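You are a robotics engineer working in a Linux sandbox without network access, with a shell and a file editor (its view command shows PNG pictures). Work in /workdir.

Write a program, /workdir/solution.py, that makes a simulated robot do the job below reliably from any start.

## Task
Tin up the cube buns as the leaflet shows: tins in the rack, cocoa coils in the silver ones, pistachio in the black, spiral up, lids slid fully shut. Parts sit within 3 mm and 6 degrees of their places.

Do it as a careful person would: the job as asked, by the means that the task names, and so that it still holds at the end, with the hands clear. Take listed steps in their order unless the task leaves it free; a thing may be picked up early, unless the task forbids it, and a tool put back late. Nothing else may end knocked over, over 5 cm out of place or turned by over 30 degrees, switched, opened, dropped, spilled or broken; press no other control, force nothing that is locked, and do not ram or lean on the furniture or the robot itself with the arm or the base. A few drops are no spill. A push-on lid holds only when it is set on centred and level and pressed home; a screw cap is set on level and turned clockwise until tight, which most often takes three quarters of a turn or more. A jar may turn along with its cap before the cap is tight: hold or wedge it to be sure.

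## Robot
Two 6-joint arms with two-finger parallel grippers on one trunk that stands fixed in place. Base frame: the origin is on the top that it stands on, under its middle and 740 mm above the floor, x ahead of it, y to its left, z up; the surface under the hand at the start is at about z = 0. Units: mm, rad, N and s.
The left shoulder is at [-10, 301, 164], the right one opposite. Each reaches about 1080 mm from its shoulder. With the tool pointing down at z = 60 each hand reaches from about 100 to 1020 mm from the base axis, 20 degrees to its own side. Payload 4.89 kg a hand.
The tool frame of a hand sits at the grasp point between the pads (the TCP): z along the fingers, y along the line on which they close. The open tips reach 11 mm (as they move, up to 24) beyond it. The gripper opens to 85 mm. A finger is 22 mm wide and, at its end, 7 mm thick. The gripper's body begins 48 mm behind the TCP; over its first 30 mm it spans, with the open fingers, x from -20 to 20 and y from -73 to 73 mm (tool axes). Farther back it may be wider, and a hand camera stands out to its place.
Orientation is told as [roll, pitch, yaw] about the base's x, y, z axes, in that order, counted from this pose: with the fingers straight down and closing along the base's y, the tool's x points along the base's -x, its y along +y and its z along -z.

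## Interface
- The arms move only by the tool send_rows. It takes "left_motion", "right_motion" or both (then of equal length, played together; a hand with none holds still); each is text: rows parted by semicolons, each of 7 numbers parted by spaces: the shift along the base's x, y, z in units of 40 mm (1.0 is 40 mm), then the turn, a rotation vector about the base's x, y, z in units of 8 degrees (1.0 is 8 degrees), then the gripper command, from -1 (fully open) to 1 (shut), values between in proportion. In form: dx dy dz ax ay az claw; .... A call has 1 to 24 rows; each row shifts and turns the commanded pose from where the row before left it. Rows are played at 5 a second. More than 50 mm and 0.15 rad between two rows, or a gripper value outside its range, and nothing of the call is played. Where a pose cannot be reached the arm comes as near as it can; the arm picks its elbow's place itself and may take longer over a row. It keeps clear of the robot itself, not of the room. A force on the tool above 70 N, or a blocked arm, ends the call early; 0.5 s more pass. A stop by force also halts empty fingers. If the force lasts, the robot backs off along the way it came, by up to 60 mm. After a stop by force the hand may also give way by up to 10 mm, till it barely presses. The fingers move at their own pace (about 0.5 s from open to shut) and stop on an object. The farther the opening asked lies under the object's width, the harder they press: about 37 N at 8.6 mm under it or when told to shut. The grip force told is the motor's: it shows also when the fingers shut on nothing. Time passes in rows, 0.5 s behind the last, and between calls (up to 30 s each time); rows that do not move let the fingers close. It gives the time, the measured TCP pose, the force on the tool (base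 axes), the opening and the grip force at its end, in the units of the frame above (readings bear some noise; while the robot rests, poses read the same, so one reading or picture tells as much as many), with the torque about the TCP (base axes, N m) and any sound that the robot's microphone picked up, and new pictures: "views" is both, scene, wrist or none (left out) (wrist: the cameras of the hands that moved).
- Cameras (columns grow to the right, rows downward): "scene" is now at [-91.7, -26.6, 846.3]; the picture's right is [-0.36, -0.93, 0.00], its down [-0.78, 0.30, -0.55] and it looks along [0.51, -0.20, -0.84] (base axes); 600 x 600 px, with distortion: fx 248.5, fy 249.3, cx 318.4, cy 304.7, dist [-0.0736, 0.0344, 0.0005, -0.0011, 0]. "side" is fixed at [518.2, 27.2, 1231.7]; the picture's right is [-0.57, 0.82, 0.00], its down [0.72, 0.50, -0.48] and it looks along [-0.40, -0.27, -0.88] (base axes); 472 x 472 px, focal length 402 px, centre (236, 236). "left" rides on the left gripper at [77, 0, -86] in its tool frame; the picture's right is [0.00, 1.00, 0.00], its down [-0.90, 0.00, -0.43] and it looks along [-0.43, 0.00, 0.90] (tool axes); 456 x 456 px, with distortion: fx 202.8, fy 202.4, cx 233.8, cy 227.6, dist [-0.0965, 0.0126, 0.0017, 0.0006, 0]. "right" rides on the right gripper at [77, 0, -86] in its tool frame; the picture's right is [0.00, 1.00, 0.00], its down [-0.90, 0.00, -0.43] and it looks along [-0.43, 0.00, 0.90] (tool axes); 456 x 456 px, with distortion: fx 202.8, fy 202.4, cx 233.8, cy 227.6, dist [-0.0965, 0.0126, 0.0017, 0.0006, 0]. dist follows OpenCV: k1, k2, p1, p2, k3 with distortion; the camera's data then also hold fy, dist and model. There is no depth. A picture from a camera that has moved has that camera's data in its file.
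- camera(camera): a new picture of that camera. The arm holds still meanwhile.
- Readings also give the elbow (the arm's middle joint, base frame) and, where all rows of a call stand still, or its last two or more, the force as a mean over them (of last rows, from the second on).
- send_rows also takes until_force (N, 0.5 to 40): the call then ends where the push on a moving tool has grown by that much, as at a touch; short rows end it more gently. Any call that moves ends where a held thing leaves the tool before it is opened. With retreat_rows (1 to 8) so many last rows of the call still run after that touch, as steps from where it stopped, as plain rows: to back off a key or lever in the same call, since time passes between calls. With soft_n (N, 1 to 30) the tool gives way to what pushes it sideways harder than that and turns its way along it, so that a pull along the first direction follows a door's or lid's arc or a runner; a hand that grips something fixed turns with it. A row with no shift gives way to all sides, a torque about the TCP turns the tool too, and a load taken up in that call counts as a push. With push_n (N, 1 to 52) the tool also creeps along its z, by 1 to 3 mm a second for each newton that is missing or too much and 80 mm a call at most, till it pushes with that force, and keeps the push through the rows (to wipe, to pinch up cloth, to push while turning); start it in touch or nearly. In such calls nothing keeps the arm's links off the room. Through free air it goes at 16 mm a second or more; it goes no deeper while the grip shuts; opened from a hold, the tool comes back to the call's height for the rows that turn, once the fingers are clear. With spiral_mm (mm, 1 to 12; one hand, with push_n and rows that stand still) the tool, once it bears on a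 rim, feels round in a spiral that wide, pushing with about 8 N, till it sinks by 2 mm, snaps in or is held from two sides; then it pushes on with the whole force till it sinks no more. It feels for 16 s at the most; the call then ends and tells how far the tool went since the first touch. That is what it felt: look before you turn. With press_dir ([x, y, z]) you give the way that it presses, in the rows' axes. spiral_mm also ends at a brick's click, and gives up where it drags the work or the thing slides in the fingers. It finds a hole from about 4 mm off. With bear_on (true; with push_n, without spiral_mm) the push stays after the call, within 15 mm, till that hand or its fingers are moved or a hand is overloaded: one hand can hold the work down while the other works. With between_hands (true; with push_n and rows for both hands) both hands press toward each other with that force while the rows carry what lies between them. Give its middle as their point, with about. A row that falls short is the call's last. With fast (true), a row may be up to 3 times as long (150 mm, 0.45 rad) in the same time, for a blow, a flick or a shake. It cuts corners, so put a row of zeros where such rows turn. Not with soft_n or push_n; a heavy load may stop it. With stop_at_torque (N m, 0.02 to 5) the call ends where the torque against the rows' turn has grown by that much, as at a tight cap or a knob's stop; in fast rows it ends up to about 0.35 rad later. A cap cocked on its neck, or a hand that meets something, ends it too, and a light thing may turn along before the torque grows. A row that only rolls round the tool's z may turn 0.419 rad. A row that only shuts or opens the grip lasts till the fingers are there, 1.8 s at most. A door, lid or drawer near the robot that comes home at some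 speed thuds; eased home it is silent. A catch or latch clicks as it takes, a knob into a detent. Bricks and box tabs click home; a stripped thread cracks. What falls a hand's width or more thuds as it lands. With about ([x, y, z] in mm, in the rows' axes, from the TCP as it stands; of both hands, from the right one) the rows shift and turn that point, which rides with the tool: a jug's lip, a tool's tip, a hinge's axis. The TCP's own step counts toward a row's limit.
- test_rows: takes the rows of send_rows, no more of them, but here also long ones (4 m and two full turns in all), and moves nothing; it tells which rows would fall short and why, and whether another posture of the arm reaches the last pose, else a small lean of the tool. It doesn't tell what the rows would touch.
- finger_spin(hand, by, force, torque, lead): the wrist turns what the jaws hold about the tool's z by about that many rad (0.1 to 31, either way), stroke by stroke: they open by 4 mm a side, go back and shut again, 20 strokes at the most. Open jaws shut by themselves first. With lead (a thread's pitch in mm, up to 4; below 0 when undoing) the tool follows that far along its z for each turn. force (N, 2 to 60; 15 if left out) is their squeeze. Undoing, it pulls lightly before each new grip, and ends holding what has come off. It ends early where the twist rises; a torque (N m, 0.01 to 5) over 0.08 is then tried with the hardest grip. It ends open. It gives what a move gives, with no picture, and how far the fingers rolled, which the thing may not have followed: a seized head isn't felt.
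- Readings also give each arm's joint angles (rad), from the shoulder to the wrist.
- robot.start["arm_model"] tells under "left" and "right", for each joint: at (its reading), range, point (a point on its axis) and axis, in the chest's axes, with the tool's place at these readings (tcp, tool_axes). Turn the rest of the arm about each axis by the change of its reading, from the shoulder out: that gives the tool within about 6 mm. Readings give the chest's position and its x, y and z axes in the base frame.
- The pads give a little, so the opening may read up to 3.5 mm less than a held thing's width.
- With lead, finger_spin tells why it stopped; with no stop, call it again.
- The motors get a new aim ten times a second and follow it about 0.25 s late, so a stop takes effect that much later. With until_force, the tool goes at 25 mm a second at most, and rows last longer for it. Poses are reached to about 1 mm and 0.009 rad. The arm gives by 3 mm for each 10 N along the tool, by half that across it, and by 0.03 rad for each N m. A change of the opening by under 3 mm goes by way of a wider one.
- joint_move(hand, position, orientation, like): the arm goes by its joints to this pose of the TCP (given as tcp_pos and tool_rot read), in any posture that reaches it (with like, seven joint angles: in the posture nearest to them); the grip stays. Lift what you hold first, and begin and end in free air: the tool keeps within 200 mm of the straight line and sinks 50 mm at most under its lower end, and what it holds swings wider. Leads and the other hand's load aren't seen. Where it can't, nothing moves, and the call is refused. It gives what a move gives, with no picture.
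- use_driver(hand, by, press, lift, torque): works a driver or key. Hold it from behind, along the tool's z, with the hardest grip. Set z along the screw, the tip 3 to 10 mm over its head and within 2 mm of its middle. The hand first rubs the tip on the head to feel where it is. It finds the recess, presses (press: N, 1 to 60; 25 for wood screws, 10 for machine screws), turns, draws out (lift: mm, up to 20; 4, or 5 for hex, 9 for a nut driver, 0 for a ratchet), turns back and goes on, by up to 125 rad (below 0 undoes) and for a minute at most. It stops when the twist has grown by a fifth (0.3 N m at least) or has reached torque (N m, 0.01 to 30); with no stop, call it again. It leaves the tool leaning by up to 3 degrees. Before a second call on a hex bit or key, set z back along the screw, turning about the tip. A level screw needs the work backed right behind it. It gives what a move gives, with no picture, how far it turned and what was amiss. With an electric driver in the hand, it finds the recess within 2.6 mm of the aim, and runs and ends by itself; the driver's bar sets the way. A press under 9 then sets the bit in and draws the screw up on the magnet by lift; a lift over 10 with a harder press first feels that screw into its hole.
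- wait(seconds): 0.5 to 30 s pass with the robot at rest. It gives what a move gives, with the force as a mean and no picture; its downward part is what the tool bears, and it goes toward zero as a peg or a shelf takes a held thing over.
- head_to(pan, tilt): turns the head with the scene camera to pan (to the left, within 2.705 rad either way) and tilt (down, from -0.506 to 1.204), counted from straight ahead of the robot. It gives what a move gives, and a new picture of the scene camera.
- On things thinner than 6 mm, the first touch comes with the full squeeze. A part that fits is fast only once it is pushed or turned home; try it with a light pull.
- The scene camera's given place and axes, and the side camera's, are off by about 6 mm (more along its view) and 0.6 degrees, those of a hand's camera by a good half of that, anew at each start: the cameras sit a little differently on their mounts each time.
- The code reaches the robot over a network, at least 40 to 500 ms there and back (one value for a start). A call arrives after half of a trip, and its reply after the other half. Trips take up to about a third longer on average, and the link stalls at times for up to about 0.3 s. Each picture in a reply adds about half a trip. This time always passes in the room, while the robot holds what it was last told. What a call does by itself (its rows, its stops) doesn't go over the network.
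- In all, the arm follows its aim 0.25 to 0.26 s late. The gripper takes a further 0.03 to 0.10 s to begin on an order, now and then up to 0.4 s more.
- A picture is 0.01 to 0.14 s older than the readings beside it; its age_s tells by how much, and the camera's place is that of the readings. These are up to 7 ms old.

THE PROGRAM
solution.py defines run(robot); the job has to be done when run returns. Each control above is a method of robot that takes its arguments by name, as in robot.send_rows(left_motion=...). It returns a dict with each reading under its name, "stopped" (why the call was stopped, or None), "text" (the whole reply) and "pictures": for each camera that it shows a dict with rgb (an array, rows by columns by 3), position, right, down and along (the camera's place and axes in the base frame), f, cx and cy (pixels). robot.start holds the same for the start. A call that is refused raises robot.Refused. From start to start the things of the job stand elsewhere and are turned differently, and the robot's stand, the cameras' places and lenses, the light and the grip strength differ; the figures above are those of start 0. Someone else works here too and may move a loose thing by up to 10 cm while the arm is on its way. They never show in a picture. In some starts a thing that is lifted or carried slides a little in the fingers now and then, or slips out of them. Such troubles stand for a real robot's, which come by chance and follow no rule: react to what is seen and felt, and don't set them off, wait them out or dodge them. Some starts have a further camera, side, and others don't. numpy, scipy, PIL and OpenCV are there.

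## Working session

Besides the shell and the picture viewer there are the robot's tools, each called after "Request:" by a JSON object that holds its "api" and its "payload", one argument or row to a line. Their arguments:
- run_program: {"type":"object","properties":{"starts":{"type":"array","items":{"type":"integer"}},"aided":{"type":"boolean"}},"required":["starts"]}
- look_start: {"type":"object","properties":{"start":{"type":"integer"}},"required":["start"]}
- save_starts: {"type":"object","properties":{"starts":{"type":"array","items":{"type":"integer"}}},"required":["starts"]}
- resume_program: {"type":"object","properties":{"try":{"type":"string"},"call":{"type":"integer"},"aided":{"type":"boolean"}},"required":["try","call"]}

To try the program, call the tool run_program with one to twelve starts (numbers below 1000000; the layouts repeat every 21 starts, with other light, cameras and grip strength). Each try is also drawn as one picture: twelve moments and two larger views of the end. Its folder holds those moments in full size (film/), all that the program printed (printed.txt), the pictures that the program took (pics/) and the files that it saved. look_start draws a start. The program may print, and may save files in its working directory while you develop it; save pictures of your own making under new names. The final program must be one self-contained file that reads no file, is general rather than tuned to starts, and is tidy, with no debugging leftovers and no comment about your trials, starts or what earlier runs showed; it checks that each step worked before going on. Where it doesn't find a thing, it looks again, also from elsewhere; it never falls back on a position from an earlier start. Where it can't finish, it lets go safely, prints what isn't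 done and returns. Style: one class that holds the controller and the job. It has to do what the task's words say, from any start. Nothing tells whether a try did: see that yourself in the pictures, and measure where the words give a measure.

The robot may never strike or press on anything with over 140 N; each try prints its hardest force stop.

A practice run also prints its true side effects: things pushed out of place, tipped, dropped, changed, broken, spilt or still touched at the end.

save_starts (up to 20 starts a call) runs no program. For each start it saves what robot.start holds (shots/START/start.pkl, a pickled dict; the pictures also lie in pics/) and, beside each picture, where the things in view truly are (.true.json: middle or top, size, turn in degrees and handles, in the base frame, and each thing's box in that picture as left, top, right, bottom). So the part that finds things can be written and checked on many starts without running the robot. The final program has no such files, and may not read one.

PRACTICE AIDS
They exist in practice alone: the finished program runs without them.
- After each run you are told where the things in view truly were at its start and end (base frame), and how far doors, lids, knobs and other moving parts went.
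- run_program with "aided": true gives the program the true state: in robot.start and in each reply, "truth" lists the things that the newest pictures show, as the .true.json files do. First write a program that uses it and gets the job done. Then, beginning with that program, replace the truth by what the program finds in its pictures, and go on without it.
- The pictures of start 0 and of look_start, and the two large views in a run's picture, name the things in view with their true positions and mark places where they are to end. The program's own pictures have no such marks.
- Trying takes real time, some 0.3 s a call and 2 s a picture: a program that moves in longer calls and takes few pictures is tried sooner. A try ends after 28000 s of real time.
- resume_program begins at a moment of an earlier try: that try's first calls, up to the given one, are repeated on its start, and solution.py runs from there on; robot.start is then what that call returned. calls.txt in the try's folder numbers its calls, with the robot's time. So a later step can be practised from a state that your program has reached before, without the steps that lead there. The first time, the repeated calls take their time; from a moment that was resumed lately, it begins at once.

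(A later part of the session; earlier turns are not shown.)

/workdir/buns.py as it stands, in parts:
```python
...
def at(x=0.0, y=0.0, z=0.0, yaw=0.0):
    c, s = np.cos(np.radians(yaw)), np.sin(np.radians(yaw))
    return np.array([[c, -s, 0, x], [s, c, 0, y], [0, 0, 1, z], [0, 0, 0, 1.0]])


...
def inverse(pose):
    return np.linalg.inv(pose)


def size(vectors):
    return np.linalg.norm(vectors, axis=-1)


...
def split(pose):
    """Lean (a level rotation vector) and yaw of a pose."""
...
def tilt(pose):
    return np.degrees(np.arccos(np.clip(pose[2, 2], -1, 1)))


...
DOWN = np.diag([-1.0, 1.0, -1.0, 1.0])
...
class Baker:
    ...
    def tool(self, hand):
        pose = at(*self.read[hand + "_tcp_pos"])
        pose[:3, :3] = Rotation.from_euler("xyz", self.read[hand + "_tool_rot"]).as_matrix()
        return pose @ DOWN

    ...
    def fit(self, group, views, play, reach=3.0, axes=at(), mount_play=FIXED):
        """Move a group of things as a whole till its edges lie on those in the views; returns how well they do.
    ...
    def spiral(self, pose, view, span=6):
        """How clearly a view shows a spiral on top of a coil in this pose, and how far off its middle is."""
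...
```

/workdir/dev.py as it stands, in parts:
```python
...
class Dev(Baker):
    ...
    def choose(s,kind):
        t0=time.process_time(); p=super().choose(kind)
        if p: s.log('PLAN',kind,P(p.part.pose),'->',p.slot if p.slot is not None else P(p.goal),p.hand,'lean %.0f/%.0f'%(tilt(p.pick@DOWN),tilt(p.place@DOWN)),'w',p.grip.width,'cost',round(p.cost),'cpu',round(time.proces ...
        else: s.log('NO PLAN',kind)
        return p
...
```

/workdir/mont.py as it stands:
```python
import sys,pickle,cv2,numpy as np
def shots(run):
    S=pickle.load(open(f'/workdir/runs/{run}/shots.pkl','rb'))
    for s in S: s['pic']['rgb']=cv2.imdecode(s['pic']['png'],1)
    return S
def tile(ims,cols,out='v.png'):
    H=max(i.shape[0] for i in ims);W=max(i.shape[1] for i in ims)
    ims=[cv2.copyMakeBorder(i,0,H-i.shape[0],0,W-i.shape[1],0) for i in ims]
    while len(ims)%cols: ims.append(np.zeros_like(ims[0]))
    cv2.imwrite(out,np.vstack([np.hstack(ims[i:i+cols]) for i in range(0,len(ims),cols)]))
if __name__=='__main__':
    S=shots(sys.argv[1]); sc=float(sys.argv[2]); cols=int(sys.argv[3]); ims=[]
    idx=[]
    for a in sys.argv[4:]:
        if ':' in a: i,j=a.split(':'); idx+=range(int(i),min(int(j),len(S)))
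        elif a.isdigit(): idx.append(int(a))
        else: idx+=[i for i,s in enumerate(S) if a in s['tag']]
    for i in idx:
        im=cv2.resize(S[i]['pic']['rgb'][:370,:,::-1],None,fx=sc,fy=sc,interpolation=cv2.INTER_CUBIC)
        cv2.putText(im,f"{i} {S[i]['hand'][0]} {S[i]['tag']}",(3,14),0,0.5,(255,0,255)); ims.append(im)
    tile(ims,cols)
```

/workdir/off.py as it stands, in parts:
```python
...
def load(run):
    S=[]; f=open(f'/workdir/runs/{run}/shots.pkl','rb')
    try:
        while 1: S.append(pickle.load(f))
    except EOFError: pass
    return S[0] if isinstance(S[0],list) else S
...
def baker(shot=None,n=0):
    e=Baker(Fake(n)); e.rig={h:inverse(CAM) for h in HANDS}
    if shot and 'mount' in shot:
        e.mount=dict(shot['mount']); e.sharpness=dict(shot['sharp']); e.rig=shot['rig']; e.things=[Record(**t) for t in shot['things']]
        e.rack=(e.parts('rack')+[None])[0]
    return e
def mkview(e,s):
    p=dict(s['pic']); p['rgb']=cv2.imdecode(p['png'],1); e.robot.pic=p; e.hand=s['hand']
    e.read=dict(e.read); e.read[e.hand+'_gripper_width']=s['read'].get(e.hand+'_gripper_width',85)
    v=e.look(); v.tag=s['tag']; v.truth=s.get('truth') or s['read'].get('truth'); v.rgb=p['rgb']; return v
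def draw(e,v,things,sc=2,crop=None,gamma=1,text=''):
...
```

```bash
cd /workdir && cut -c1-230 runs/017_start0/log.txt | tail -n +5
```

```text
112 #28 PLAN tin (254.8,247.1,0.0 y37 t0) -> 0 right lean 0/0 w 56 cost 15 cpu 1.3
128 #30   inspect 1.00 0.99 (254.7,247.3,0.0 y37 t0) [-0.1  0.2  0. ] ERR[-0.3  0.3 -0. ] tilt0
137 #31   hold q0.74 [-0.   0.5 -0.7] [-0.  -0.2 -0.2] w 56.0 rack q1.01 [-0.  0.] ERR[-0.3 -1.   0.7] tilt0
141 #31     stop ['carry_out', 'insert_tin'] stopped in row 1 (right hand): the force on the tool changed [266.4  98.6  55.1] F [ 0.2 -0.3  0.4] w 56.0 []
146 #33   verify tin True q1.03 [-1.3  0.5  0. ] [0.  0.  0.1] rack q1.00 [-0.3  0.6] ERR[0.4 0.5 0. ] tilt0
146 #33 PLAN tin (138.4,163.5,0.0 y101 t0) -> 1 right lean 0/0 w 56 cost 15 cpu 0.6
149 #35   inspect 0.82 0.81 (138.8,163.7,0.0 y101 t0) [0.3 0.2 0. ] ERR[-0.2 -0.3  0. ] tilt0
156 #35     stop ['grasp', 'go'] stopped in row 3 (right hand): the held thing left the tool; [138.1 162.8 123.8] F [-0.1  1.1  0. ] w 0.2 []
156 #35 BACK OUT holding False stopped in row 3 (right hand): the held thing left the tool; the commanded pose is now the measured one
157 #35 SEEK tin [138.1 162.8 123.8]
164 #39   discover tin ['(169.8,163.1,31.0 y-169 t86) s1 q0.95 l-0.3 ERR[-1.3  0.5  5.1] tilt0'] cpu 2.6
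164 #39 PLAN tin (488.2,193.3,0.0 y80 t0) -> 2 right lean 0/0 w 56 cost 15 cpu 0.5
172 #41   inspect 0.90 0.82 (489.0,193.1,0.0 y79 t0) [ 0.8 -0.2  0. ] ERR[-0.   0.1 -0. ] tilt0
182 #42   hold q0.77 [-0.6  0.6 -1. ] [ 0.1 -0.2  0.1] w 56.1 rack q1.00 [-0. -0.] ERR[-0.2 -0.2  1.3] tilt0
187 #42     stop ['carry_out', 'insert_tin'] stopped in row 1 (right hand): the force on the tool changed [270.6 -79.   55. ] F [ 0.4 -0.4  0.9] w 56.1 []
191 #44   verify tin True q1.05 [-1.1  0.6  0. ] [0. 0. 0.] rack q0.96 [0.2 0.8] ERR[0.5 1.1 0. ] tilt0
191 #44 PLAN tin (93.3,-135.6,0.0 y167 t0) -> 1 right lean 0/0 w 56 cost 17 cpu 0.3
196 #46   inspect 0.97 0.94 (93.4,-135.3,0.0 y167 t0) [0.1 0.3 0. ] ERR[-0.6 -0.3 -0. ] tilt0
207 #47   hold q0.88 [ 0.   0.5 -1.4] [0.1 0.2 0.1] w 55.9 rack q0.85 [-0.6 -1.7] ERR[-1.1 -0.4  0.9] tilt0
212 #47     stop ['carry_out', 'insert_tin'] stopped in row 1 (right hand): the force on the tool changed [268.1   9.1  54.4] F [ 0.2 -0.6  0.3] w 55.9 []
216 #49   verify tin True q0.93 [-1.6  0.3  0. ] [ 0.   0.  -0.1] rack q0.85 [0.2 1.2] ERR[0.  1.2 0. ] tilt0
231 #49 PLAN tin (169.8,163.1,31.0 y-169 t86) -> (382.3,229.1,9.5 y163 t15) left lean 35/35 w 56 cost 45 cpu 0.8
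236 #51   INSPECT FAILED 0.61 0.61 (170.5,163.5,27.6 y-167 t87) [ 0.7  0.4 -3.4] ERR[-0.6  0.7  1.1] tilt0
236 #51 SEEK tin [143.4 156.7  29.1]
245 #55   discover tin ['(143.3,155.9,0.0 y103 t0) s1 q0.90 l-1.5 ERR[-0.7 -0.1 -0. ] tilt0'] cpu 3.6
245 #55 PLAN tin (143.3,155.9,0.0 y103 t0) -> 3 left lean 0/0 w 56 cost 20 cpu 0.2
254 #57   inspect 0.92 0.89 (143.9,155.6,0.0 y104 t0) [ 0.6 -0.3  0. ] ERR[-0.1 -0.4  0. ] tilt0
262 #58   hold q0.86 [ 0.6 -0.6 -0.4] [0.1 0.3 0. ] w 56.3 rack q0.96 [-0.  0.] ERR[-0.4 -0.4  1.2] tilt0
267 #58     stop ['carry_out', 'insert_tin'] stopped in row 1 (left hand): the force on the tool changed  [ 271.8 -167.8   55.5] F [ 0.2  1.  -0.1] w 56.3 []
272 #60   verify tin True q0.90 [-0.5 -0.3  0. ] [ 0.   0.  -0.2] rack q0.78 [-0.5 -0.8] ERR[-0.6 -0.3  0. ] tilt0
272 #60 PLAN coil (467.0,74.8,0.0 y0 t0) -> 3 left lean 0/0 w 42 cost 0 cpu 1.8
278 #62   inspect 0.79 0.74 (467.5,74.4,0.0 y-1 t0) [ 0.4 -0.4  0. ] ERR[ 0.5 -0.6 -0.3] tilt0
287 #63   hold q0.82 [ 2.6 -0.7 -2.1] [ 2.4  8.  -0. ] w 42.0 rack q0.83 [1.2 0.2] ERR[-0.2 -1.   2.3] tilt0
297 #65   verify coil True q1.04 [2.5 4.  4. ] [0. 0. 0.] rack q0.73 [-0.9  0.1] ERR[ 0.1 -0.8 -0.3] tilt0
297 #65   nudge
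303 #65     stop ['nudge', 'shift'] stopped in row 2 (left hand): the force on the tool changed  [ 273.8 -169.    57.9] F [-0.5 -0.4  1.1] w 0.0 []
310 #67   verify coil True q1.02 [-0.1 -0.7  4. ] [0. 0. 0.] rack q0.91 [0.2 0.3] ERR[-0.5 -0.1 -0.3] tilt0
310 #67 PLAN coil (436.8,-50.2,1.6 y-0 t8) -> 1 left lean 8/0 w 42 cost 0 cpu 2.0
316 #69   inspect 0.68 0.61 (439.8,-49.5,0.0 y-0 t0) [ 3.   0.7 -1.6] ERR[-0.2 -0.5 -0.3] tilt0
325 #70   hold q0.75 [ 0.8 -0.7 -1.1] [ 2.1  5.7 -0.1] w 41.4 rack q0.78 [0. 0.] ERR[ 0.1 -1.   1.8] tilt1
334 #72   verify coil True q0.94 [-1.6 -2.7  4. ] [0. 0. 0.] rack q0.78 [ 0.4 -0.3] ERR[ 0.2 -0.8 -0.3] tilt0
334 #72   nudge
340 #72     stop ['nudge', 'shift'] stopped in row 2 (left hand): the force on the tool changed  [267.1   9.9  58. ] F [ 0.6 -0.7  1.7] w 0.1 []
347 #74   verify coil True q0.88 [-1.  -1.3  4. ] [ 0.  0. -0.] rack q0.82 [-0.2 -0.1] ERR[-0.4 -0.5 -0.3] tilt0
347 #74 PLAN coil (360.8,121.4,0.0 y-0 t0) -> 2 left lean 0/0 w 42 cost 1 cpu 1.1
352 #76   inspect 0.89 0.88 (360.7,121.2,0.0 y-0 t0) [-0.  -0.2  0. ] ERR[ 0.7 -0.8 -0.3] tilt0
361 #77   hold q0.73 [ 0.3 -0.9 -0.7] [ 0.9  8.  -0.1] w 41.8 rack q0.90 [-0. -0.] ERR[-0.  -1.7  0. ] tilt0
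370 #79   verify coil True q0.49 [-2.8 -1.3  4. ] [ 0.  0. -0.] rack q0.84 [0.2 0.1] ERR[ -3.    3.  -10.3] tilt44
370 #79   nudge
375 #79     stop ['nudge', 'settle'] stopped in row 1 (left hand): the force on the tool changed  [269.8 -78.3  77.2] F [ 0.  -0.4 -0.5] w 0.0 []
382 #81   verify coil True q0.96 [-1.7 -1.4  4. ] [ 0.  0. -0.] rack q0.88 [-0.1 -0.1] ERR[-0.2 -1.1 -0.3] tilt0
382 #81   nudge
388 #81     stop ['nudge', 'shift'] stopped in row 2 (left hand): the force on the tool changed  [269.8 -78.9  58.5] F [-0.2 -0.4  1.2] w 0.0 []
395 #83   verify coil True q0.98 [-1.2 -1.   4. ] [ 0.  0. -0.] rack q0.87 [-0.1  0.1] ERR[-0.8 -0.6 -0.3] tilt0
395 #83 PLAN coil (291.9,-258.1,0.0 y-0 t0) -> 0 left lean 0/0 w 42 cost 1 cpu 0.5
399 #85   inspect 0.87 0.88 (291.8,-258.5,0.0 y-0 t0) [-0.1 -0.3  0. ] ERR[-0.2 -0.5 -0.3] tilt0
408 #86   hold q0.69 [ 1.6  0.6 -0.4] [-2.6  7.3 -0. ] w 41.7 rack q0.83 [ 0. -0.] ERR[ 0.5 -1.2  0.2] tilt0
418 #88   verify coil True q0.62 [-2.6  2.7  4. ] [ 0.  0. -0.] rack q0.74 [0.1 0.1] ERR[-0.4  2.8 -9.3] tilt37
418 #88   nudge
424 #88     stop ['nudge', 'shift'] stopped in row 2 (left hand): the force on the tool changed  [266.5  99.9  58.2] F [-0.5  0.1  1. ] w 0.0 []
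431 #90   verify coil True q0.85 [0.1 0.2 4. ] [0. 0. 0.] rack q0.86 [-0.2 -0.5] ERR[-0.8 -0.3 -0.3] tilt0
431 #90 PLAN lid (247.1,-395.1,0.0 y153 t0) -> 0 left lean 0/0 w 3 cost 11 cpu 0.6
436 #92   inspect 1.01 0.95 (248.1,-395.5,0.0 y152 t0) [ 1.  -0.3  0. ] ERR[ 0.1 -0.5 -0.3] tilt0
444 #92     stop ['insert_lid', 'travel'] stopped in row 1 (left hand): the held thing left the tool;  [ 262.7 -368.7  129.9] F [0.6 0.  1.1] w 0.0 []
444 #92 BACK OUT holding False stopped in row 1 (left hand): the held thing left the tool; the commanded pose is now the measured one
445 #92 SEEK lid [ 262.7 -368.7  129.9]
454 #96   discover lid ['(246.5,-396.9,0.0 y152 t0) sNone q1.00 l0.5 ERR[-0.5 -0.9 -0.3] tilt0'] cpu 3.2
454 #96 PLAN lid (246.5,-396.9,0.0 y152 t0) -> 0 left lean 0/0 w 3 cost 11 cpu 0.6
461 #98   inspect 0.93 0.89 (246.7,-396.4,0.8 y152 t3) [0.3 0.5 0.8] ERR[-0.2 -1.   0.5] tilt0
475 #99   hold q0.73 [ 0.3 -0.1  1.7] [ 0.  -1.7  0. ] w 2.8 rack q0.92 [0. 0.] ERR[-0.3  0.5 -0.4] tilt1
481 #99     stop ['insert_lid', 'shift'] stopped in row 8 (left hand): the force on the tool changed  [185.8  98.3  88.8] F [ 0.8 -0.2  0.7] w 2.8 []
493 #101   verify lid True q0.81 [ 0.5  0.1 51. ] [0.  0.  0.4] rack q0.73 [-0. -1.] ERR[-0.9 -0.4 -0.3] tilt0
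493 #101 PLAN lid (114.7,-301.4,0.0 y-171 t0) -> 1 left lean 30/30 w 3 cost 40 cpu 0.5
499 #103   inspect 0.90 0.88 (114.9,-301.1,0.7 y-171 t5) [0.3 0.3 0.7] ERR[-0.2  1.   0.3] tilt0
514 #104   hold q0.80 [-1.4  0.1 -2. ] [ 0.  -4.2  0. ] w 2.9 rack q0.98 [0. 0.] ERR[0.  0.3 0.3] tilt4
518 #104     stop ['insert_lid', 'shift'] stopped in row 7 (left hand): the force on the tool changed  [188.9  15.2  87.5] F [ 0.1 -0.8  0.2] w 2.9 []
529 #106   verify lid True q0.92 [ 0.6  0.6 51. ] [0.  0.  0.4] rack q0.72 [0.8 0. ] ERR[-0.5  0.  -0.3] tilt0
546 #106 PLAN lid (341.0,-553.8,0.0 y-138 t0) -> 2 right lean 0/0 w 3 cost 34 cpu 0.2
549 #108   inspect 0.94 0.86 (341.5,-553.6,0.0 y-138 t0) [0.5 0.2 0. ] ERR[-0.5 -0.6 -0.3] tilt0
562 #109   hold q0.78 [-0.8  0.9  5. ] [0.1 0.7 0.1] w 2.8 rack q0.86 [0. 0.] ERR[-0.9 -0.4  1.8] tilt1
566 #109     stop ['insert_lid', 'shift'] stopped in row 7 (right hand): the force on the tool changed [192.7 -80.1  92.9] F [-0.1  0.5  0.5] w 2.8 []
569 #109     stop ['insert_lid', '<genexpr>'] stopped in row 6 (right hand): the force on the tool changed [228.  -80.8  93.7] F [-0.1  0.2  0.8] w 3.0 []
573 #110   hold q0.81 [-0.4  0.5  4.6] [-0.   0.7 -0. ] w 3.0 rack q0.83 [0. 0.] ERR[-0.9 -0.8  2.1] tilt1
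577 #110     stop ['insert_lid', 'shift'] stopped in row 6 (right hand): the force on the tool changed [192.5 -80.1  92.8] F [ 0.5 -0.2  1.2] w 3.0 []
583 #110     stop ['carry_out', 'insert_lid'] stopped in row 6 (right hand): the force on the tool changed [242.4 -80.   94.3] F [-2.8 -0.2  1.3] w 3.0 []
588 #112   verify lid True q0.96 [-0.1  0.3 51. ] [0.  0.  0.2] rack q0.76 [0.  0.4] ERR[-0.9 -0.3 -0.3] tilt0
588 #112 PLAN lid (197.6,-641.7,0.0 y-59 t0) -> 3 right lean 0/0 w 3 cost 24 cpu 0.1
598 #114   inspect 0.88 0.80 (197.7,-641.0,0.0 y-59 t0) [0.1 0.7 0. ] ERR[-0.3 -0.  -0.3] tilt0
613 #115   hold q0.73 [-0.9  0.4 -0.8] [ 0.   0.5 -0.1] w 3.0 rack q0.73 [1.3 0.6] ERR[ 0.2 -0.3 -0.4] tilt0
617 #115     stop ['insert_lid', 'shift'] stopped in row 6 (right hand): the force on the tool changed [ 193.8 -166.6   86.4] F [0.1 0.6 1. ] w 3.0 []
627 #117   verify lid True q0.92 [-0.2  0.2 51. ] [ 0.   0.  -0.2] rack q0.76 [-1.1 -0. ] ERR[-0.7 -0.4 -0.3] tilt0
628 #117 END cpu 56
```

View /workdir/runs/017_start0/film.png

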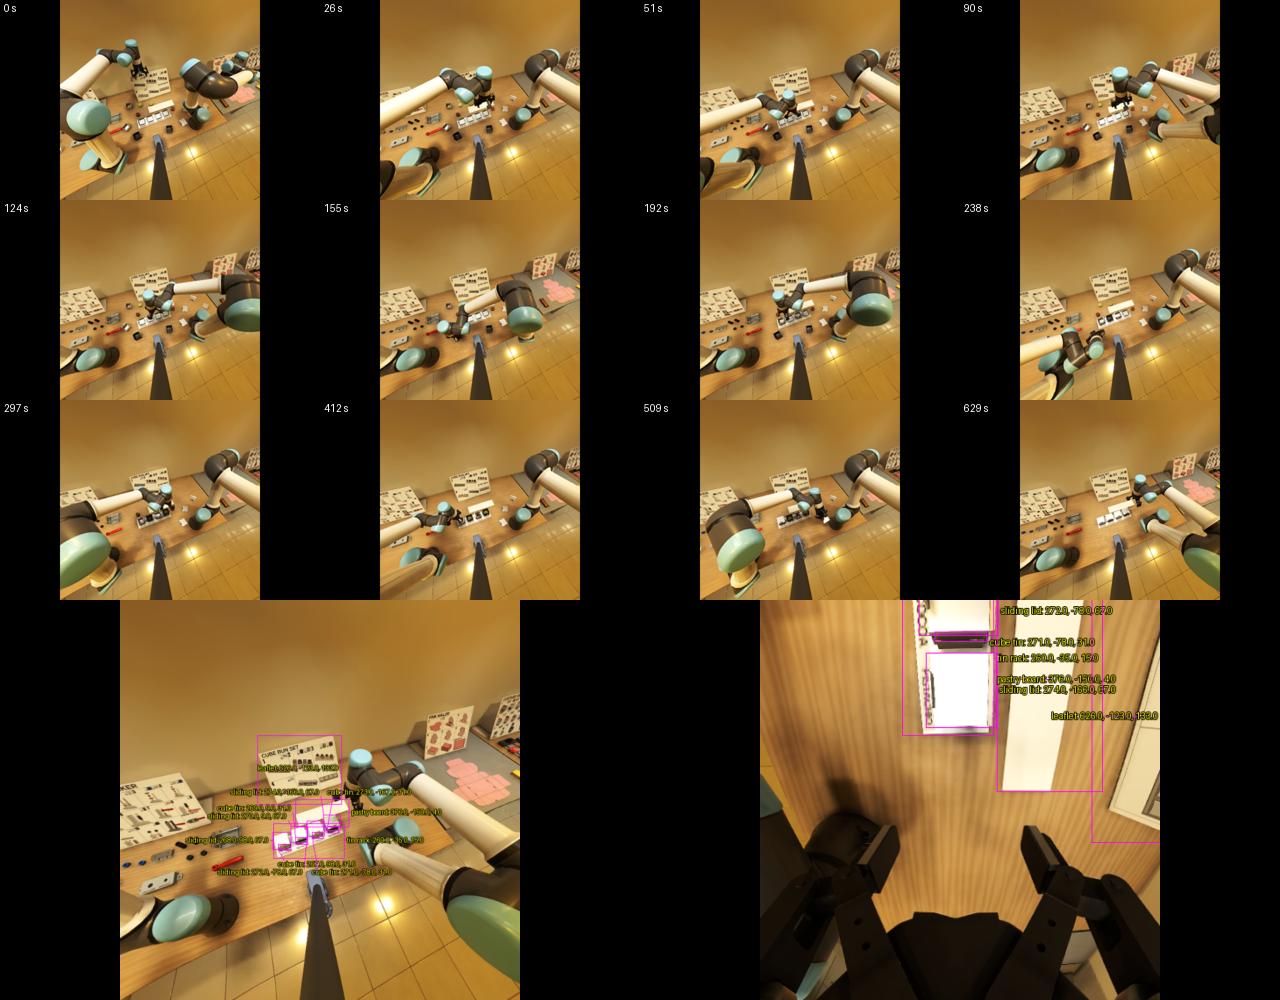

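```bash
cd /workdir && cat > lg.sh <<'E'
#!/bin/bash
# condensed log
grep -v "insert_tin'\] stopped in row 1\|\['nudge', 'shift'\]\|\['insert_lid', 'shift'\]" runs/$1/log.txt | sed -e 's/stopped in row [0-9]* ([a-z]* hand): //; s/the force on the tool changed/force/; s/np.float64//g; s/  */ /g; s/cpu [0-9.]*//; s/the commanded pose is now the measured one//' | cut -c1-${2:-200}
E
chmod +x lg.sh; ./lg.sh 017_start12 | tail -n +5
```

```text
119 #28 PLAN tin (487.1,122.4,0.0 y8 t0) -> 1 right lean 0/0 w 56 cost 15 
137 #30 inspect 0.83 0.78 (486.9,122.7,0.0 y8 t0) [-0.2 0.3 0. ] ERR[-0.1 0.7 -0. ] tilt0
148 #31 hold q0.89 [0.2 0.3 0. ] [ 0. -0. -0.] w 56.1 rack q1.04 [0. 0.] ERR[-0.6 0.2 1.1] tilt0
160 #33 verify tin True q0.87 [-0.7 0.6 0. ] [0. 0. 0.] rack q0.85 [0.2 1. ] ERR[0.1 0.6 0. ] tilt0
160 #33 PLAN tin (242.5,118.0,0.0 y14 t0) -> 0 right lean 0/0 w 56 cost 15 
165 #35 inspect 1.00 0.94 (242.4,118.5,0.0 y14 t0) [-0.1 0.4 0. ] ERR[0.4 0.5 0. ] tilt0
176 #36 hold q0.65 [1.1 0.3 0.2] [0.2 0.4 0.1] w 56.2 rack q0.91 [ 0. -0.] ERR[-0.9 -0.4 0.8] tilt0
188 #38 verify tin True q1.01 [-0.2 0.4 0. ] [ 0. 0. -0.4] rack q0.91 [-0.1 -0.7] ERR[0.1 0.5 0. ] tilt0
188 #38 PLAN tin (181.0,220.2,0.0 y120 t0) -> 2 right lean 0/0 w 56 cost 16 
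192 #40 inspect 0.84 0.71 (180.8,220.4,0.0 y120 t0) [-0.2 0.2 0. ] ERR[-0.2 0.4 -0. ] tilt0
203 #41 hold q0.73 [-0.7 0.5 -1.5] [ 0.2 -0.2 0. ] w 56.0 rack q1.01 [0. 0.] ERR[-0.7 -0.1 1.7] tilt0
215 #43 verify tin True q1.02 [-0.6 0.7 0. ] [ 0. 0. -0.1] rack q0.87 [0.2 0.7] ERR[0.6 0.6 0. ] tilt0
215 #43 PLAN tin (377.0,121.9,0.0 y96 t0) -> 3 right lean 0/0 w 56 cost 30 
219 #45 inspect 0.76 0.68 (376.9,122.1,0.0 y96 t0) [-0.1 0.1 0. ] ERR[-0.1 0.1 0. ] tilt0
230 #46 hold q0.77 [ 1.3 0.6 -0.9] [-0.2 -0.4 0.1] w 56.2 rack q0.80 [0. 0.] ERR[-0.9 0.6 1. ] tilt0
243 #48 verify tin True q0.88 [-0.4 0.5 0. ] [ 0. 0. -0.2] rack q0.83 [0. 0.4] ERR[0.2 0.8 0. ] tilt0
243 #48 PLAN coil (392.5,-337.4,8.2 y-0 t0) -> 0 right lean 0/0 w 42 cost 1 
251 #50 inspect 0.92 0.94 (392.6,-336.9,8.0 y-0 t0) [ 0.1 0.5 -0.2] ERR[ 0.6 0.1 -0.3] tilt0
259 #51 hold q0.74 [1.3 0.3 0.1] [-0.3 7.5 0. ] w 41.9 rack q0.81 [-0. 0.] ERR[-0.1 0.8 0.4] tilt0
275 #53 verify coil True q0.85 [-4.2 0.2 4. ] [0. 0. 0.] rack q0.77 [-0.1 -1.1] ERR[ 0.2 0.4 -0.3] tilt0
275 #53 nudge
289 #55 verify coil True q0.80 [-0.5 -0.6 4. ] [ 0. 0. -0.] rack q0.94 [0.2 0.1] ERR[ 0.6 0.8 -0.3] tilt0
289 #55 PLAN coil (426.3,25.2,0.0 y-0 t0) -> 1 right lean 0/0 w 42 cost 1 
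294 #57 inspect 0.75 0.78 (426.7,25.6,0.0 y-0 t0) [0.4 0.4 0. ] ERR[ 0.7 0.6 -0.3] tilt0
303 #58 hold q0.67 [ 2. 0.2 -1.2] [1.7 8.1 0.1] w 42.7 rack q0.78 [0. 0.] ERR[-0.5 0.9 2.1] tilt0
316 #60 verify coil True q0.91 [-4. -1.6 4. ] [ 0. 0. -0.] rack q0.81 [-0.3 0. ] ERR[ 0.5 1.3 -0.3] tilt0
316 #60 nudge
330 #62 verify coil True q0.81 [ 0.3 -0.7 4. ] [ 0. 0. -0.] rack q0.88 [-0.3 -0.1] ERR[-0.8 0.8 -0.3] tilt0
330 #62 PLAN coil (375.0,-158.7,8.3 y-0 t0) -> 2 right lean 0/0 w 42 cost 1 
336 #64 inspect 0.90 0.93 (375.0,-158.5,7.8 y-0 t0) [-0. 0.2 -0.6] ERR[-0. 0.5 -0.5] tilt0
345 #65 hold q0.83 [-0.8 0.1 -1.7] [-0.1 4.1 0. ] w 42.4 rack q0.87 [0. 0.] ERR[0.4 1. 0.5] tilt0
358 #67 verify coil True q0.92 [1.6 2.3 4. ] [ 0. 0. -0.] rack q0.84 [0.2 0.8] ERR[-0.3 1.1 -0.3] tilt0
358 #67 nudge
373 #69 verify coil True q0.81 [-0.6 0.7 4. ] [0. 0. 0.] rack q0.85 [ 0.3 -0.2] ERR[ 0.2 1. -0.3] tilt0
373 #69 PLAN coil (261.3,-446.3,0.0 y0 t0) -> 3 right lean 15/15 w 42 cost 42 
378 #71 inspect 0.73 0.73 (261.3,-446.4,0.0 y-0 t0) [ 0. -0.1 0. ] ERR[ 0.3 -0.4 -0.3] tilt0
389 #72 hold q0.91 [-0.8 0.6 -1.3] [-1.1 0.5 -0.3] w 41.7 rack q0.79 [ 0. -0.] ERR[0.2 0.7 1.3] tilt0
403 #74 verify coil True q0.95 [ 0.4 -1.1 4. ] [0. 0. 0.] rack q0.88 [0.1 0.4] ERR[ 0.2 0.2 -0.3] tilt0
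403 #74 PLAN lid (90.4,-153.7,0.0 y127 t0) -> 1 right lean 0/0 w 3 cost 13 
409 #76 inspect 0.91 0.85 (90.5,-153.1,0.0 y127 t0) [0.1 0.6 0. ] ERR[-0.5 0.9 -0.3] tilt0
427 #77 hold q0.76 [ 0.1 0.5 -1.5] [ 0. -0.2 0. ] w 2.9 rack q0.88 [-0. 0.] ERR[ 0.4 -0.2 0.5] tilt0
437 #77 stop ['insert_lid', '<genexpr>'] force [208.1 -92.6 86.9] F [ 1.6 -1.9 0. ] w 2.9 []
441 #78 hold q0.74 [ 0.1 0.2 -1.5] [-0. -0.4 0. ] w 2.9 rack q0.79 [-1.1 -1.2] ERR[ 0.1 -0.6 0.6] tilt1
447 #78 stop ['insert_lid', '<genexpr>'] force [191.4 -92.6 87.8] F [ 0.7 -1. 0.9] w 2.9 []
451 #79 hold q0.75 [ 0.1 0.3 -1.7] [ 0. -0.3 0. ] w 2.9 rack q0.75 [1.9 0.2] ERR[ 0.1 -0.8 0.6] tilt1
468 #81 verify lid True q0.89 [-0.5 0.5 51. ] [0. 0. 0.1] rack q0.82 [0.7 0.8] ERR[-0.2 0.3 -0.3] tilt0
468 #81 PLAN lid (253.3,-554.4,0.0 y12 t0) -> 0 right lean 15/15 w 3 cost 19 
475 #83 inspect 0.96 0.82 (253.7,-554.0,0.0 y12 t0) [0.3 0.4 0. ] ERR[-0.3 -0. -0.3] tilt0
493 #84 hold q0.77 [-0.2 0.2 -2.7] [ 0. -0. 0.] w 3.1 rack q0.75 [ 1.1 -0.4] ERR[-0.5 -0.5 1.8] tilt0
504 #84 stop ['carry_out', 'insert_lid'] force [233.6 -7.7 89. ] F [-0.9 0.5 0.2] w 3.1 []
510 #86 verify lid True q0.82 [-0.2 0.2 51. ] [0. 0. 0.8] rack q0.71 [-0.5 0.7] ERR[-0.4 0.1 -0.3] tilt0
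526 #86 PLAN lid (136.8,-257.0,0.0 y8 t0) -> 3 left lean 15/15 w 3 cost 42 
532 #88 inspect 0.79 0.83 (137.4,-256.7,0.6 y8 t5) [0.6 0.4 0.6] ERR[ 0.8 -0.7 0.2] tilt0
547 #89 hold q0.81 [ 0.2 0.7 -1.7] [ 0. -1.7 -0.3] w 3.0 rack q0.85 [1.4 0.1] ERR[ 0.5 -1.4 0. ] tilt1
563 #91 verify lid True q0.87 [-0.5 0.3 51. ] [0. 0. 0.1] rack q0.79 [-0.4 0.6] ERR[ 0.2 0.6 -0.3] tilt0
563 #91 PLAN lid (31.8,-258.9,-2.5 y2 t0) -> 2 left lean 0/0 w 70 cost 67 
570 #93 inspect 1.00 0.99 (32.9,-257.9,0.0 y1 t0) [1.1 1.1 2.5] ERR[-0.1 0.1 -0.3] tilt0
585 #94 hold q0.85 [ 0.2 0.7 -0.6] [ 0.2 -0.1 -0.1] w 69.5 rack q0.65 [0. 0.] ERR[ 0.2 -1.1 1. ] tilt0
600 #96 verify lid True q0.98 [-0.1 0.5 51. ] [0. 0. 0.1] rack q0.69 [ 0.5 -0.4] ERR[ 0.3 -0.1 -0.3] tilt0
602 #96 END 
```

```bash
cd /workdir && python off.py 017_start0 1.2 3 62 69 76 77 78 85 86 87 79
```

```text
(no output)
```

View /workdir/v.png

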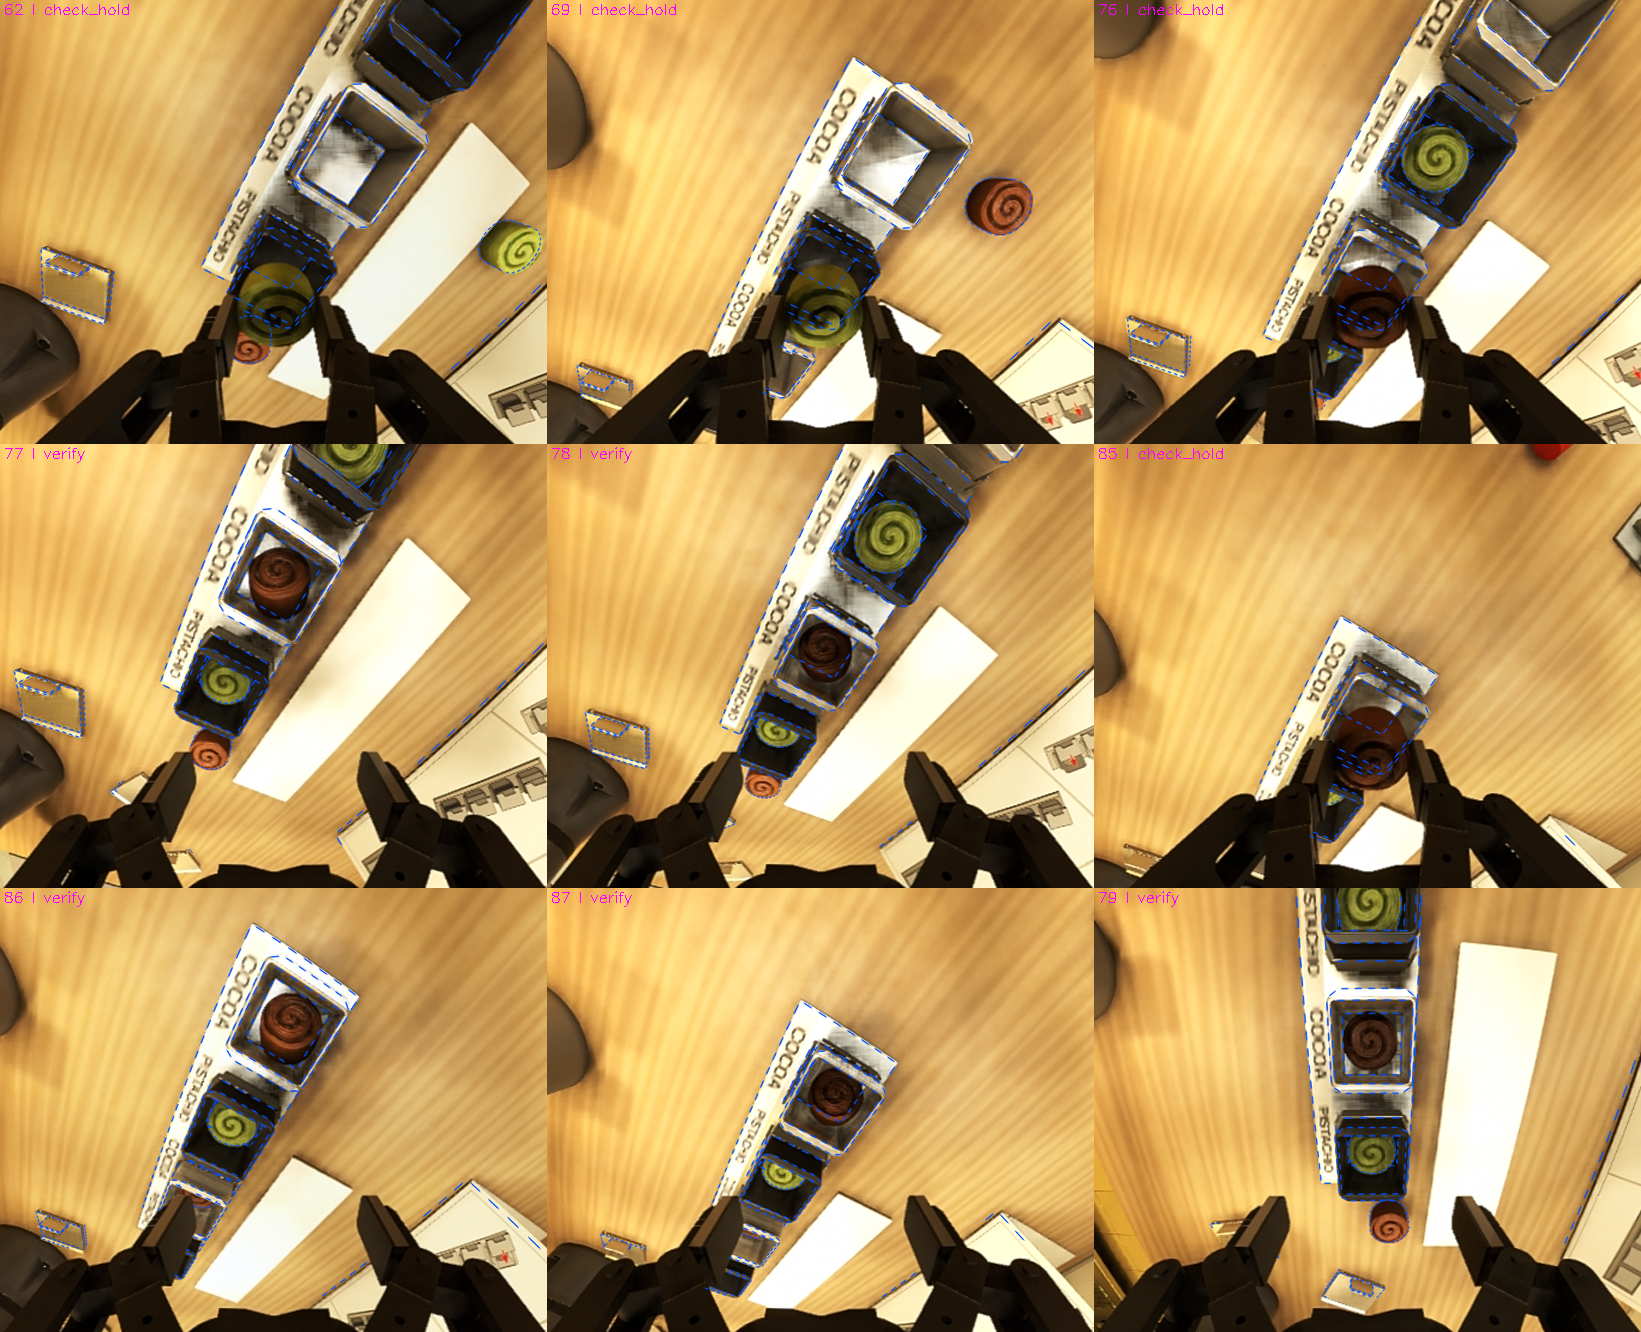

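```bash
cd /workdir && cat > t13.py <<'E'
from off import *
import os
cal=pickle.load(open('cal.pkl','rb'))
print(type(cal), list(cal.items())[:1])
S=load('014_start23'); print(set(s['tag'] for s in S)); print(S[0].keys())
for s in S:
    if 'coil' in s['tag'] or 'held' in s['tag']:
        print(s['tag'],s['read'].get(s['hand']+'_gripper_width'))
t=[t for t in (S[-1].get('truth') or S[-1]['read'].get('truth'))]; print(t[:3])
E
python t13.py 2>&1 | cut -c1-900
```

```text
<class 'dict'> [('011_start0', {'left': array([[ 1.  , -0.  ,  0.  ,  2.21],
       [ 0.  ,  1.  , -0.  ,  3.01],
       [-0.  ,  0.  ,  1.  , -3.82],
       [ 0.  ,  0.  ,  0.  ,  1.  ]]), 'right': array([[ 1.  ,  0.  ,  0.  ,  3.79],
       [-0.  ,  1.  ,  0.  ,  2.92],
       [-0.  , -0.  ,  1.  , -0.89],
       [ 0.  ,  0.  ,  0.  ,  1.  ]])})]
{'tumbled', 'after tin', 'pre lid', 'held coil', 'stop', 'pre tin', 'hover tin', 'held tin', 'lift coil', 'over coil', 'rack', 'hover coil', 'down coil', 'pre coil', 'nudged coil', 'survey', 'lift tin', 'after lid', 'held lid', 'over lid', 'hover lid', 'lift lid', 'after coil'}
dict_keys(['tag', 'hand', 'pic', 'read', 'things', 'plan'])
held tin None
held tin None
held tin None
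held tin None
hover coil None
pre coil None
lift coil None
held coil None
down coil None
after coil None
nudged coil None
over coil None
hover coil None
pre coil None
hover coil None
pre coil None
hover coil None
hover coil None
hover coil None
pre coil None
lift coil None
held coil None
down coil None
after coil None
over coil None
hover coil None
pre coil None
held lid None
held lid None
held lid None
[{'name': 'tin rack', 'centre': [255.0, -161.0, 15.0], 'size': [360.0, 94.0, 29.0], 'yaw': -91.0, 'tilt': 0, 'foot_top_z': [0.0, 29.0]}, {'name': 'cube tin', 'centre': [264.0, -206.0, 31.0], 'size': [64.0, 56.0, 56.0], 'yaw': -91.0, 'tilt': 0, 'foot_top_z': [3.0, 59.0]}, {'name': 'cocoa dough coil', 'centre': [91.0, -50.0, 21.0], 'size': [43.0, 43.0, 28.0], 'yaw': 123.0, 'tilt': 90, 'foot_top_z': [-7.0, 49.0]}]
```

```bash
cd /workdir && cat > t13.py <<'E'
from off import *
import os
cal=pickle.load(open('cal.pkl','rb'))
D=[]
for run in list(cal)+['017_start0','017_start12']:
    S=load(run)
    for i,s in enumerate(S):
        if s['tag'] in('held coil','lift coil','check_hold','down coil'):
            tr=s.get('truth') or s['read'].get('truth') or []
            e=baker(s if 'mount' in s else None)
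            if run in cal: e.mount=dict(cal[run])
            s['read'].setdefault(s['hand']+'_gripper_width',42)
            v=mkview(e,s)
            c=[t for t in tr if 'coil' in t['name'] and size(t['centre']-v.tool[:3,3])<45]
            if c and abs(s['read'][s['hand']+'_gripper_width']-42)<3: D.append((run,i,s,dict(e.mount),dict(e.sharpness),c[0]))
pickle.dump(D,open('heldcoils.pkl','wb')); print(len(D))
E
python t13.py; cat > t14.py <<'E'
from off import *
D=pickle.load(open('heldcoils.pkl','rb'))
ims=[];R=[]
for run,i,s,mount,sharp,t in D:
    if s['tag']=='down coil': continue
    e=baker(); e.mount=mount; e.things=[]; v=mkview(e,s)
    yaw=split(v.tool@DOWN)[1]; ax=at(yaw=yaw)
    p=Record(kind='coil',pose=at(*np.subtract(t['centre'],(0,0,13.7)),yaw),slot=None); T=p.pose
    c0,o0=e.spiral(T,v)
    q=e.fit([p],[v],(6,1,6,0,0,0),3,axes=v.tool); d=(inverse(T)@p.pose)[:3,3]
    c,o=e.spiral(p.pose,v)
    print(run,i,s['tag'][:5],t['name'][:4],'tilt',t['tilt'],'lean %.0f'%tilt(v.tool@DOWN),'q%.2f'%q,'fit',d,'spiral vs true %.2f'%c0,o0,'vs fit',o)
    if t['tilt']<2: R.append(np.r_[d,o0,o])
    ims.append(draw(e,v,[p],3,55,0.6,f'{run} {i}'))
R=np.array(R); print(np.median(R,0),R.std(0)); tile(ims[-20:],5)
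E
python t14.py | tail -50
```

```text
114
014_start25 57 lift  coco tilt 0 lean 0 q1.14 fit [ 1.43  0.33 -1.34] spiral vs true 0.72 [2.43 0.49] vs fit [1.99 0.11]
014_start25 58 held  coco tilt 0 lean 0 q0.99 fit [ 0.82 -0.38 -1.08] spiral vs true 0.83 [ 1.6  -0.36] vs fit [1.57 0.06]
014_start25 65 lift  pist tilt 0 lean 0 q0.96 fit [ 0.49 -0.2   0.51] spiral vs true 0.88 [1.99 0.2 ] vs fit [1.1 0.6]
014_start25 66 held  pist tilt 0 lean 0 q0.85 fit [-0.2   0.68  1.58] spiral vs true 0.84 [1.96 0.98] vs fit [1.01 0.21]
014_start25 72 lift  pist tilt 0 lean 15 q0.87 fit [-0.31  0.01  0.4 ] spiral vs true 0.85 [ 3.15 -0.65] vs fit [ 2.83 -0.65]
014_start25 73 held  pist tilt 0 lean 15 q1.08 fit [-0.71  0.48  0.39] spiral vs true 0.85 [2.77 0.26] vs fit [ 2.85 -0.25]
014_start26 64 lift  pist tilt 19 lean 0 q0.65 fit [0.64 0.38 0.02] spiral vs true 0.65 [ 0.53 -4.18] vs fit [-0.06 -4.58]
014_start26 65 held  pist tilt 19 lean 0 q0.59 fit [ 0.57  0.76 -0.19] spiral vs true 0.73 [ 0.49 -3.65] vs fit [-0.   -4.54]
014_start26 72 lift  pist tilt 0 lean 0 q1.04 fit [0.98 0.13 0.44] spiral vs true 0.85 [2.49 1.  ] vs fit [1.1 0.8]
014_start26 73 held  pist tilt 0 lean 0 q0.84 fit [-0.35  0.56  0.43] spiral vs true 0.87 [1.07 1.13] vs fit [1.08 0.63]
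014_start26 83 lift  coco tilt 0 lean 0 q0.92 fit [ 0.9   0.64 -1.23] spiral vs true 0.80 [1.45 0.43] vs fit [ 1.59 -0.14]
014_start26 84 held  coco tilt 0 lean 0 q0.93 fit [ 1.46  0.29 -0.86] spiral vs true 0.80 [1.96 0.44] vs fit [1.08 0.05]
014_start31 53 lift  pist tilt 0 lean 0 q0.74 fit [ 0.2  -0.49  0.91] spiral vs true 0.82 [ 3.05 -0.24] vs fit [2.15 0.23]
014_start31 54 held  pist tilt 0 lean 0 q0.88 fit [-0.22 -0.56  0.11] spiral vs true 0.83 [ 1.75 -0.42] vs fit [1.75 0.08]
014_start31 61 lift  pist tilt 0 lean 0 q0.99 fit [0.17 0.05 0.66] spiral vs true 0.83 [ 1.55 -0.21] vs fit [ 0.85 -0.19]
014_start31 62 held  pist tilt 0 lean 0 q0.83 fit [ 0.13 -0.33  1.16] spiral vs true 0.86 [ 1.85 -0.33] vs fit [ 0.85 -0.09]
014_start31 68 lift  coco tilt 0 lean 0 q1.00 fit [ 0.59 -0.07 -0.52] spiral vs true 0.79 [ 1.07 -0.12] vs fit [ 0.88 -0.11]
014_start31 69 held  coco tilt 0 lean 0 q1.00 fit [ 1.09 -0.15 -0.45] spiral vs true 0.83 [ 1.97 -0.52] vs fit [ 1.28 -0.21]
014_start31 76 lift  coco tilt 0 lean 0 q1.06 fit [ 0.11 -0.29 -1.32] spiral vs true 0.75 [ 0.07 -0.72] vs fit [ 1.01 -0.5 ]
014_start31 77 held  coco tilt 0 lean 0 q0.87 fit [ 0.96 -0.38  0.03] spiral vs true 0.77 [ 2.07 -1.02] vs fit [ 1.07 -0.62]
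014_start33 50 lift  pist tilt 0 lean 0 q0.94 fit [0.71 0.49 0.48] spiral vs true 0.76 [2.88 1.21] vs fit [1.89 0.71]
014_start33 51 held  pist tilt 0 lean 0 q0.84 fit [-0.08  0.72  1.38] spiral vs true 0.77 [2.55 1.18] vs fit [1.58 0.55]
014_start33 58 lift  coco tilt 0 lean 0 q1.02 fit [ 1.17 -0.25 -0.98] spiral vs true 0.72 [2.14 0.18] vs fit [1.81 0.5 ]
014_start33 59 held  coco tilt 0 lean 0 q0.99 fit [ 2.05  0.21 -1.19] spiral vs true 0.82 [2.71 0.33] vs fit [1.58 0.15]
014_start33 66 lift  coco tilt 0 lean 0 q0.97 fit [ 1.74  0.91 -1.42] spiral vs true 0.85 [2.19 1.21] vs fit [1.51 0.38]
014_start33 67 held  coco tilt 5 lean 0 q0.84 fit [ 0.8   1.03 -0.22] spiral vs true 0.80 [ 1.66 -0.21] vs fit [ 0.86 -1.21]
014_start33 74 lift  pist tilt 0 lean 15 q0.91 fit [ 1.35 -0.01 -0.96] spiral vs true 0.87 [ 1.31 -0.15] vs fit [ 0.34 -0.15]
014_start33 75 held  pist tilt 1 lean 15 q1.00 fit [ 1.34  0.66 -0.09] spiral vs true 0.90 [1.66 0.65] vs fit [ 0.26 -0.15]
014_start36 62 lift  coco tilt 0 lean 0 q1.02 fit [ 0.99  0.27 -0.72] spiral vs true 0.81 [1.57 0.73] vs fit [1.05 0.62]
014_start36 74 lift  coco tilt 19 lean 0 q0.77 fit [ 0.29 -0.43 -0.68] spiral vs true 0.38 [ 6.23 -0.75] vs fit [ 6.16 -0.35]
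014_start36 75 held  coco tilt 18 lean 0 q0.63 fit [-0.47 -0.42 -0.62] spiral vs true 0.54 [2.92 2.96] vs fit [3.93 3.34]
014_start36 84 lift  pist tilt 15 lean 0 q0.72 fit [-0.58  1.24 -0.22] spiral vs true 0.68 [ 4.67 -2.45] vs fit [ 5.59 -3.53]
014_start36 85 held  pist tilt 15 lean 0 q0.60 fit [-0.53  1.12 -0.28] spiral vs true 0.72 [ 4.57 -1.45] vs fit [ 5.27 -2.55]
014_start38 50 lift  coco tilt 0 lean 0 q0.97 fit [ 1.08  0.52 -0.46] spiral vs true 0.88 [1.8  0.91] vs fit [0.9  0.41]
014_start38 51 held  coco tilt 0 lean 0 q0.96 fit [ 0.94 -0.24 -0.44] spiral vs true 0.83 [1.42 0.03] vs fit [0.81 0.32]
014_start38 58 lift  pist tilt 1 lean 0 q0.96 fit [0.61 0.11 0.43] spiral vs true 0.83 [2.44 0.68] vs fit [1.46 0.57]
014_start38 59 held  pist tilt 0 lean 0 q0.93 fit [-0.33  0.52  1.59] spiral vs true 0.82 [2.42 1.09] vs fit [1.56 0.57]
014_start38 65 lift  coco tilt 1 lean 0 q0.90 fit [ 0.69  0.86 -0.5 ] spiral vs true 0.77 [1.57 0.45] vs fit [ 1.18 -0.44]
014_start38 66 held  coco tilt 1 lean 0 q0.92 fit [ 0.64  0.16 -1.39] spiral vs true 0.78 [1.18 0.05] vs fit [ 1.6 -0. ]
014_start38 73 lift  pist tilt 14 lean 0 q0.53 fit [-0.57  1.11  0.84] spiral vs true 0.65 [ 5.02 -1.01] vs fit [ 5.03 -2.31]
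014_start38 74 held  pist tilt 14 lean 0 q0.64 fit [-0.6   0.67  0.8 ] spiral vs true 0.61 [ 4.61 -0.87] vs fit [ 4.63 -1.49]
017_start0 62 check pist tilt 0 lean 0 q1.02 fit [ 0.58 -0.68  1.89] spiral vs true 0.81 [ 3.38 -0.26] vs fit [1.43 0.53]
017_start0 69 check pist tilt 1 lean 0 q0.94 fit [ 0.5  -0.54  1.96] spiral vs true 0.83 [ 3.14 -0.15] vs fit [1.19 0.55]
017_start0 76 check coco tilt 0 lean 0 q0.92 fit [ 1.28 -0.82 -0.5 ] spiral vs true 0.75 [ 2.45 -0.65] vs fit [1.62 0.15]
017_start0 85 check coco tilt 0 lean 0 q0.82 fit [ 1.14 -0.27 -0.13] spiral vs true 0.84 [ 2.48 -0.61] vs fit [ 1.48 -0.42]
017_start12 50 check coco tilt 0 lean 0 q1.03 fit [0.33 0.39 0.08] spiral vs true 0.83 [1.96 0.48] vs fit [ 1.56 -0.03]
017_start12 57 check pist tilt 0 lean 0 q0.93 fit [0.18 0.72 1.74] spiral vs true 0.80 [3.01 1.13] vs fit [1.54 0.49]
017_start12 64 check coco tilt 0 lean 0 q1.00 fit [0.77 0.17 0.44] spiral vs true 0.83 [1.86 0.12] vs fit [0.75 0.04]
017_start12 71 check pist tilt 0 lean 15 q1.07 fit [0.8  0.14 0.94] spiral vs true 0.89 [ 1.13 -0.25] vs fit [ 0.01 -0.24]
[ 0.65  0.15 -0.19  1.97  0.15  1.3   0.05] [0.61 0.4  0.96 0.65 0.54 0.55 0.39]
```

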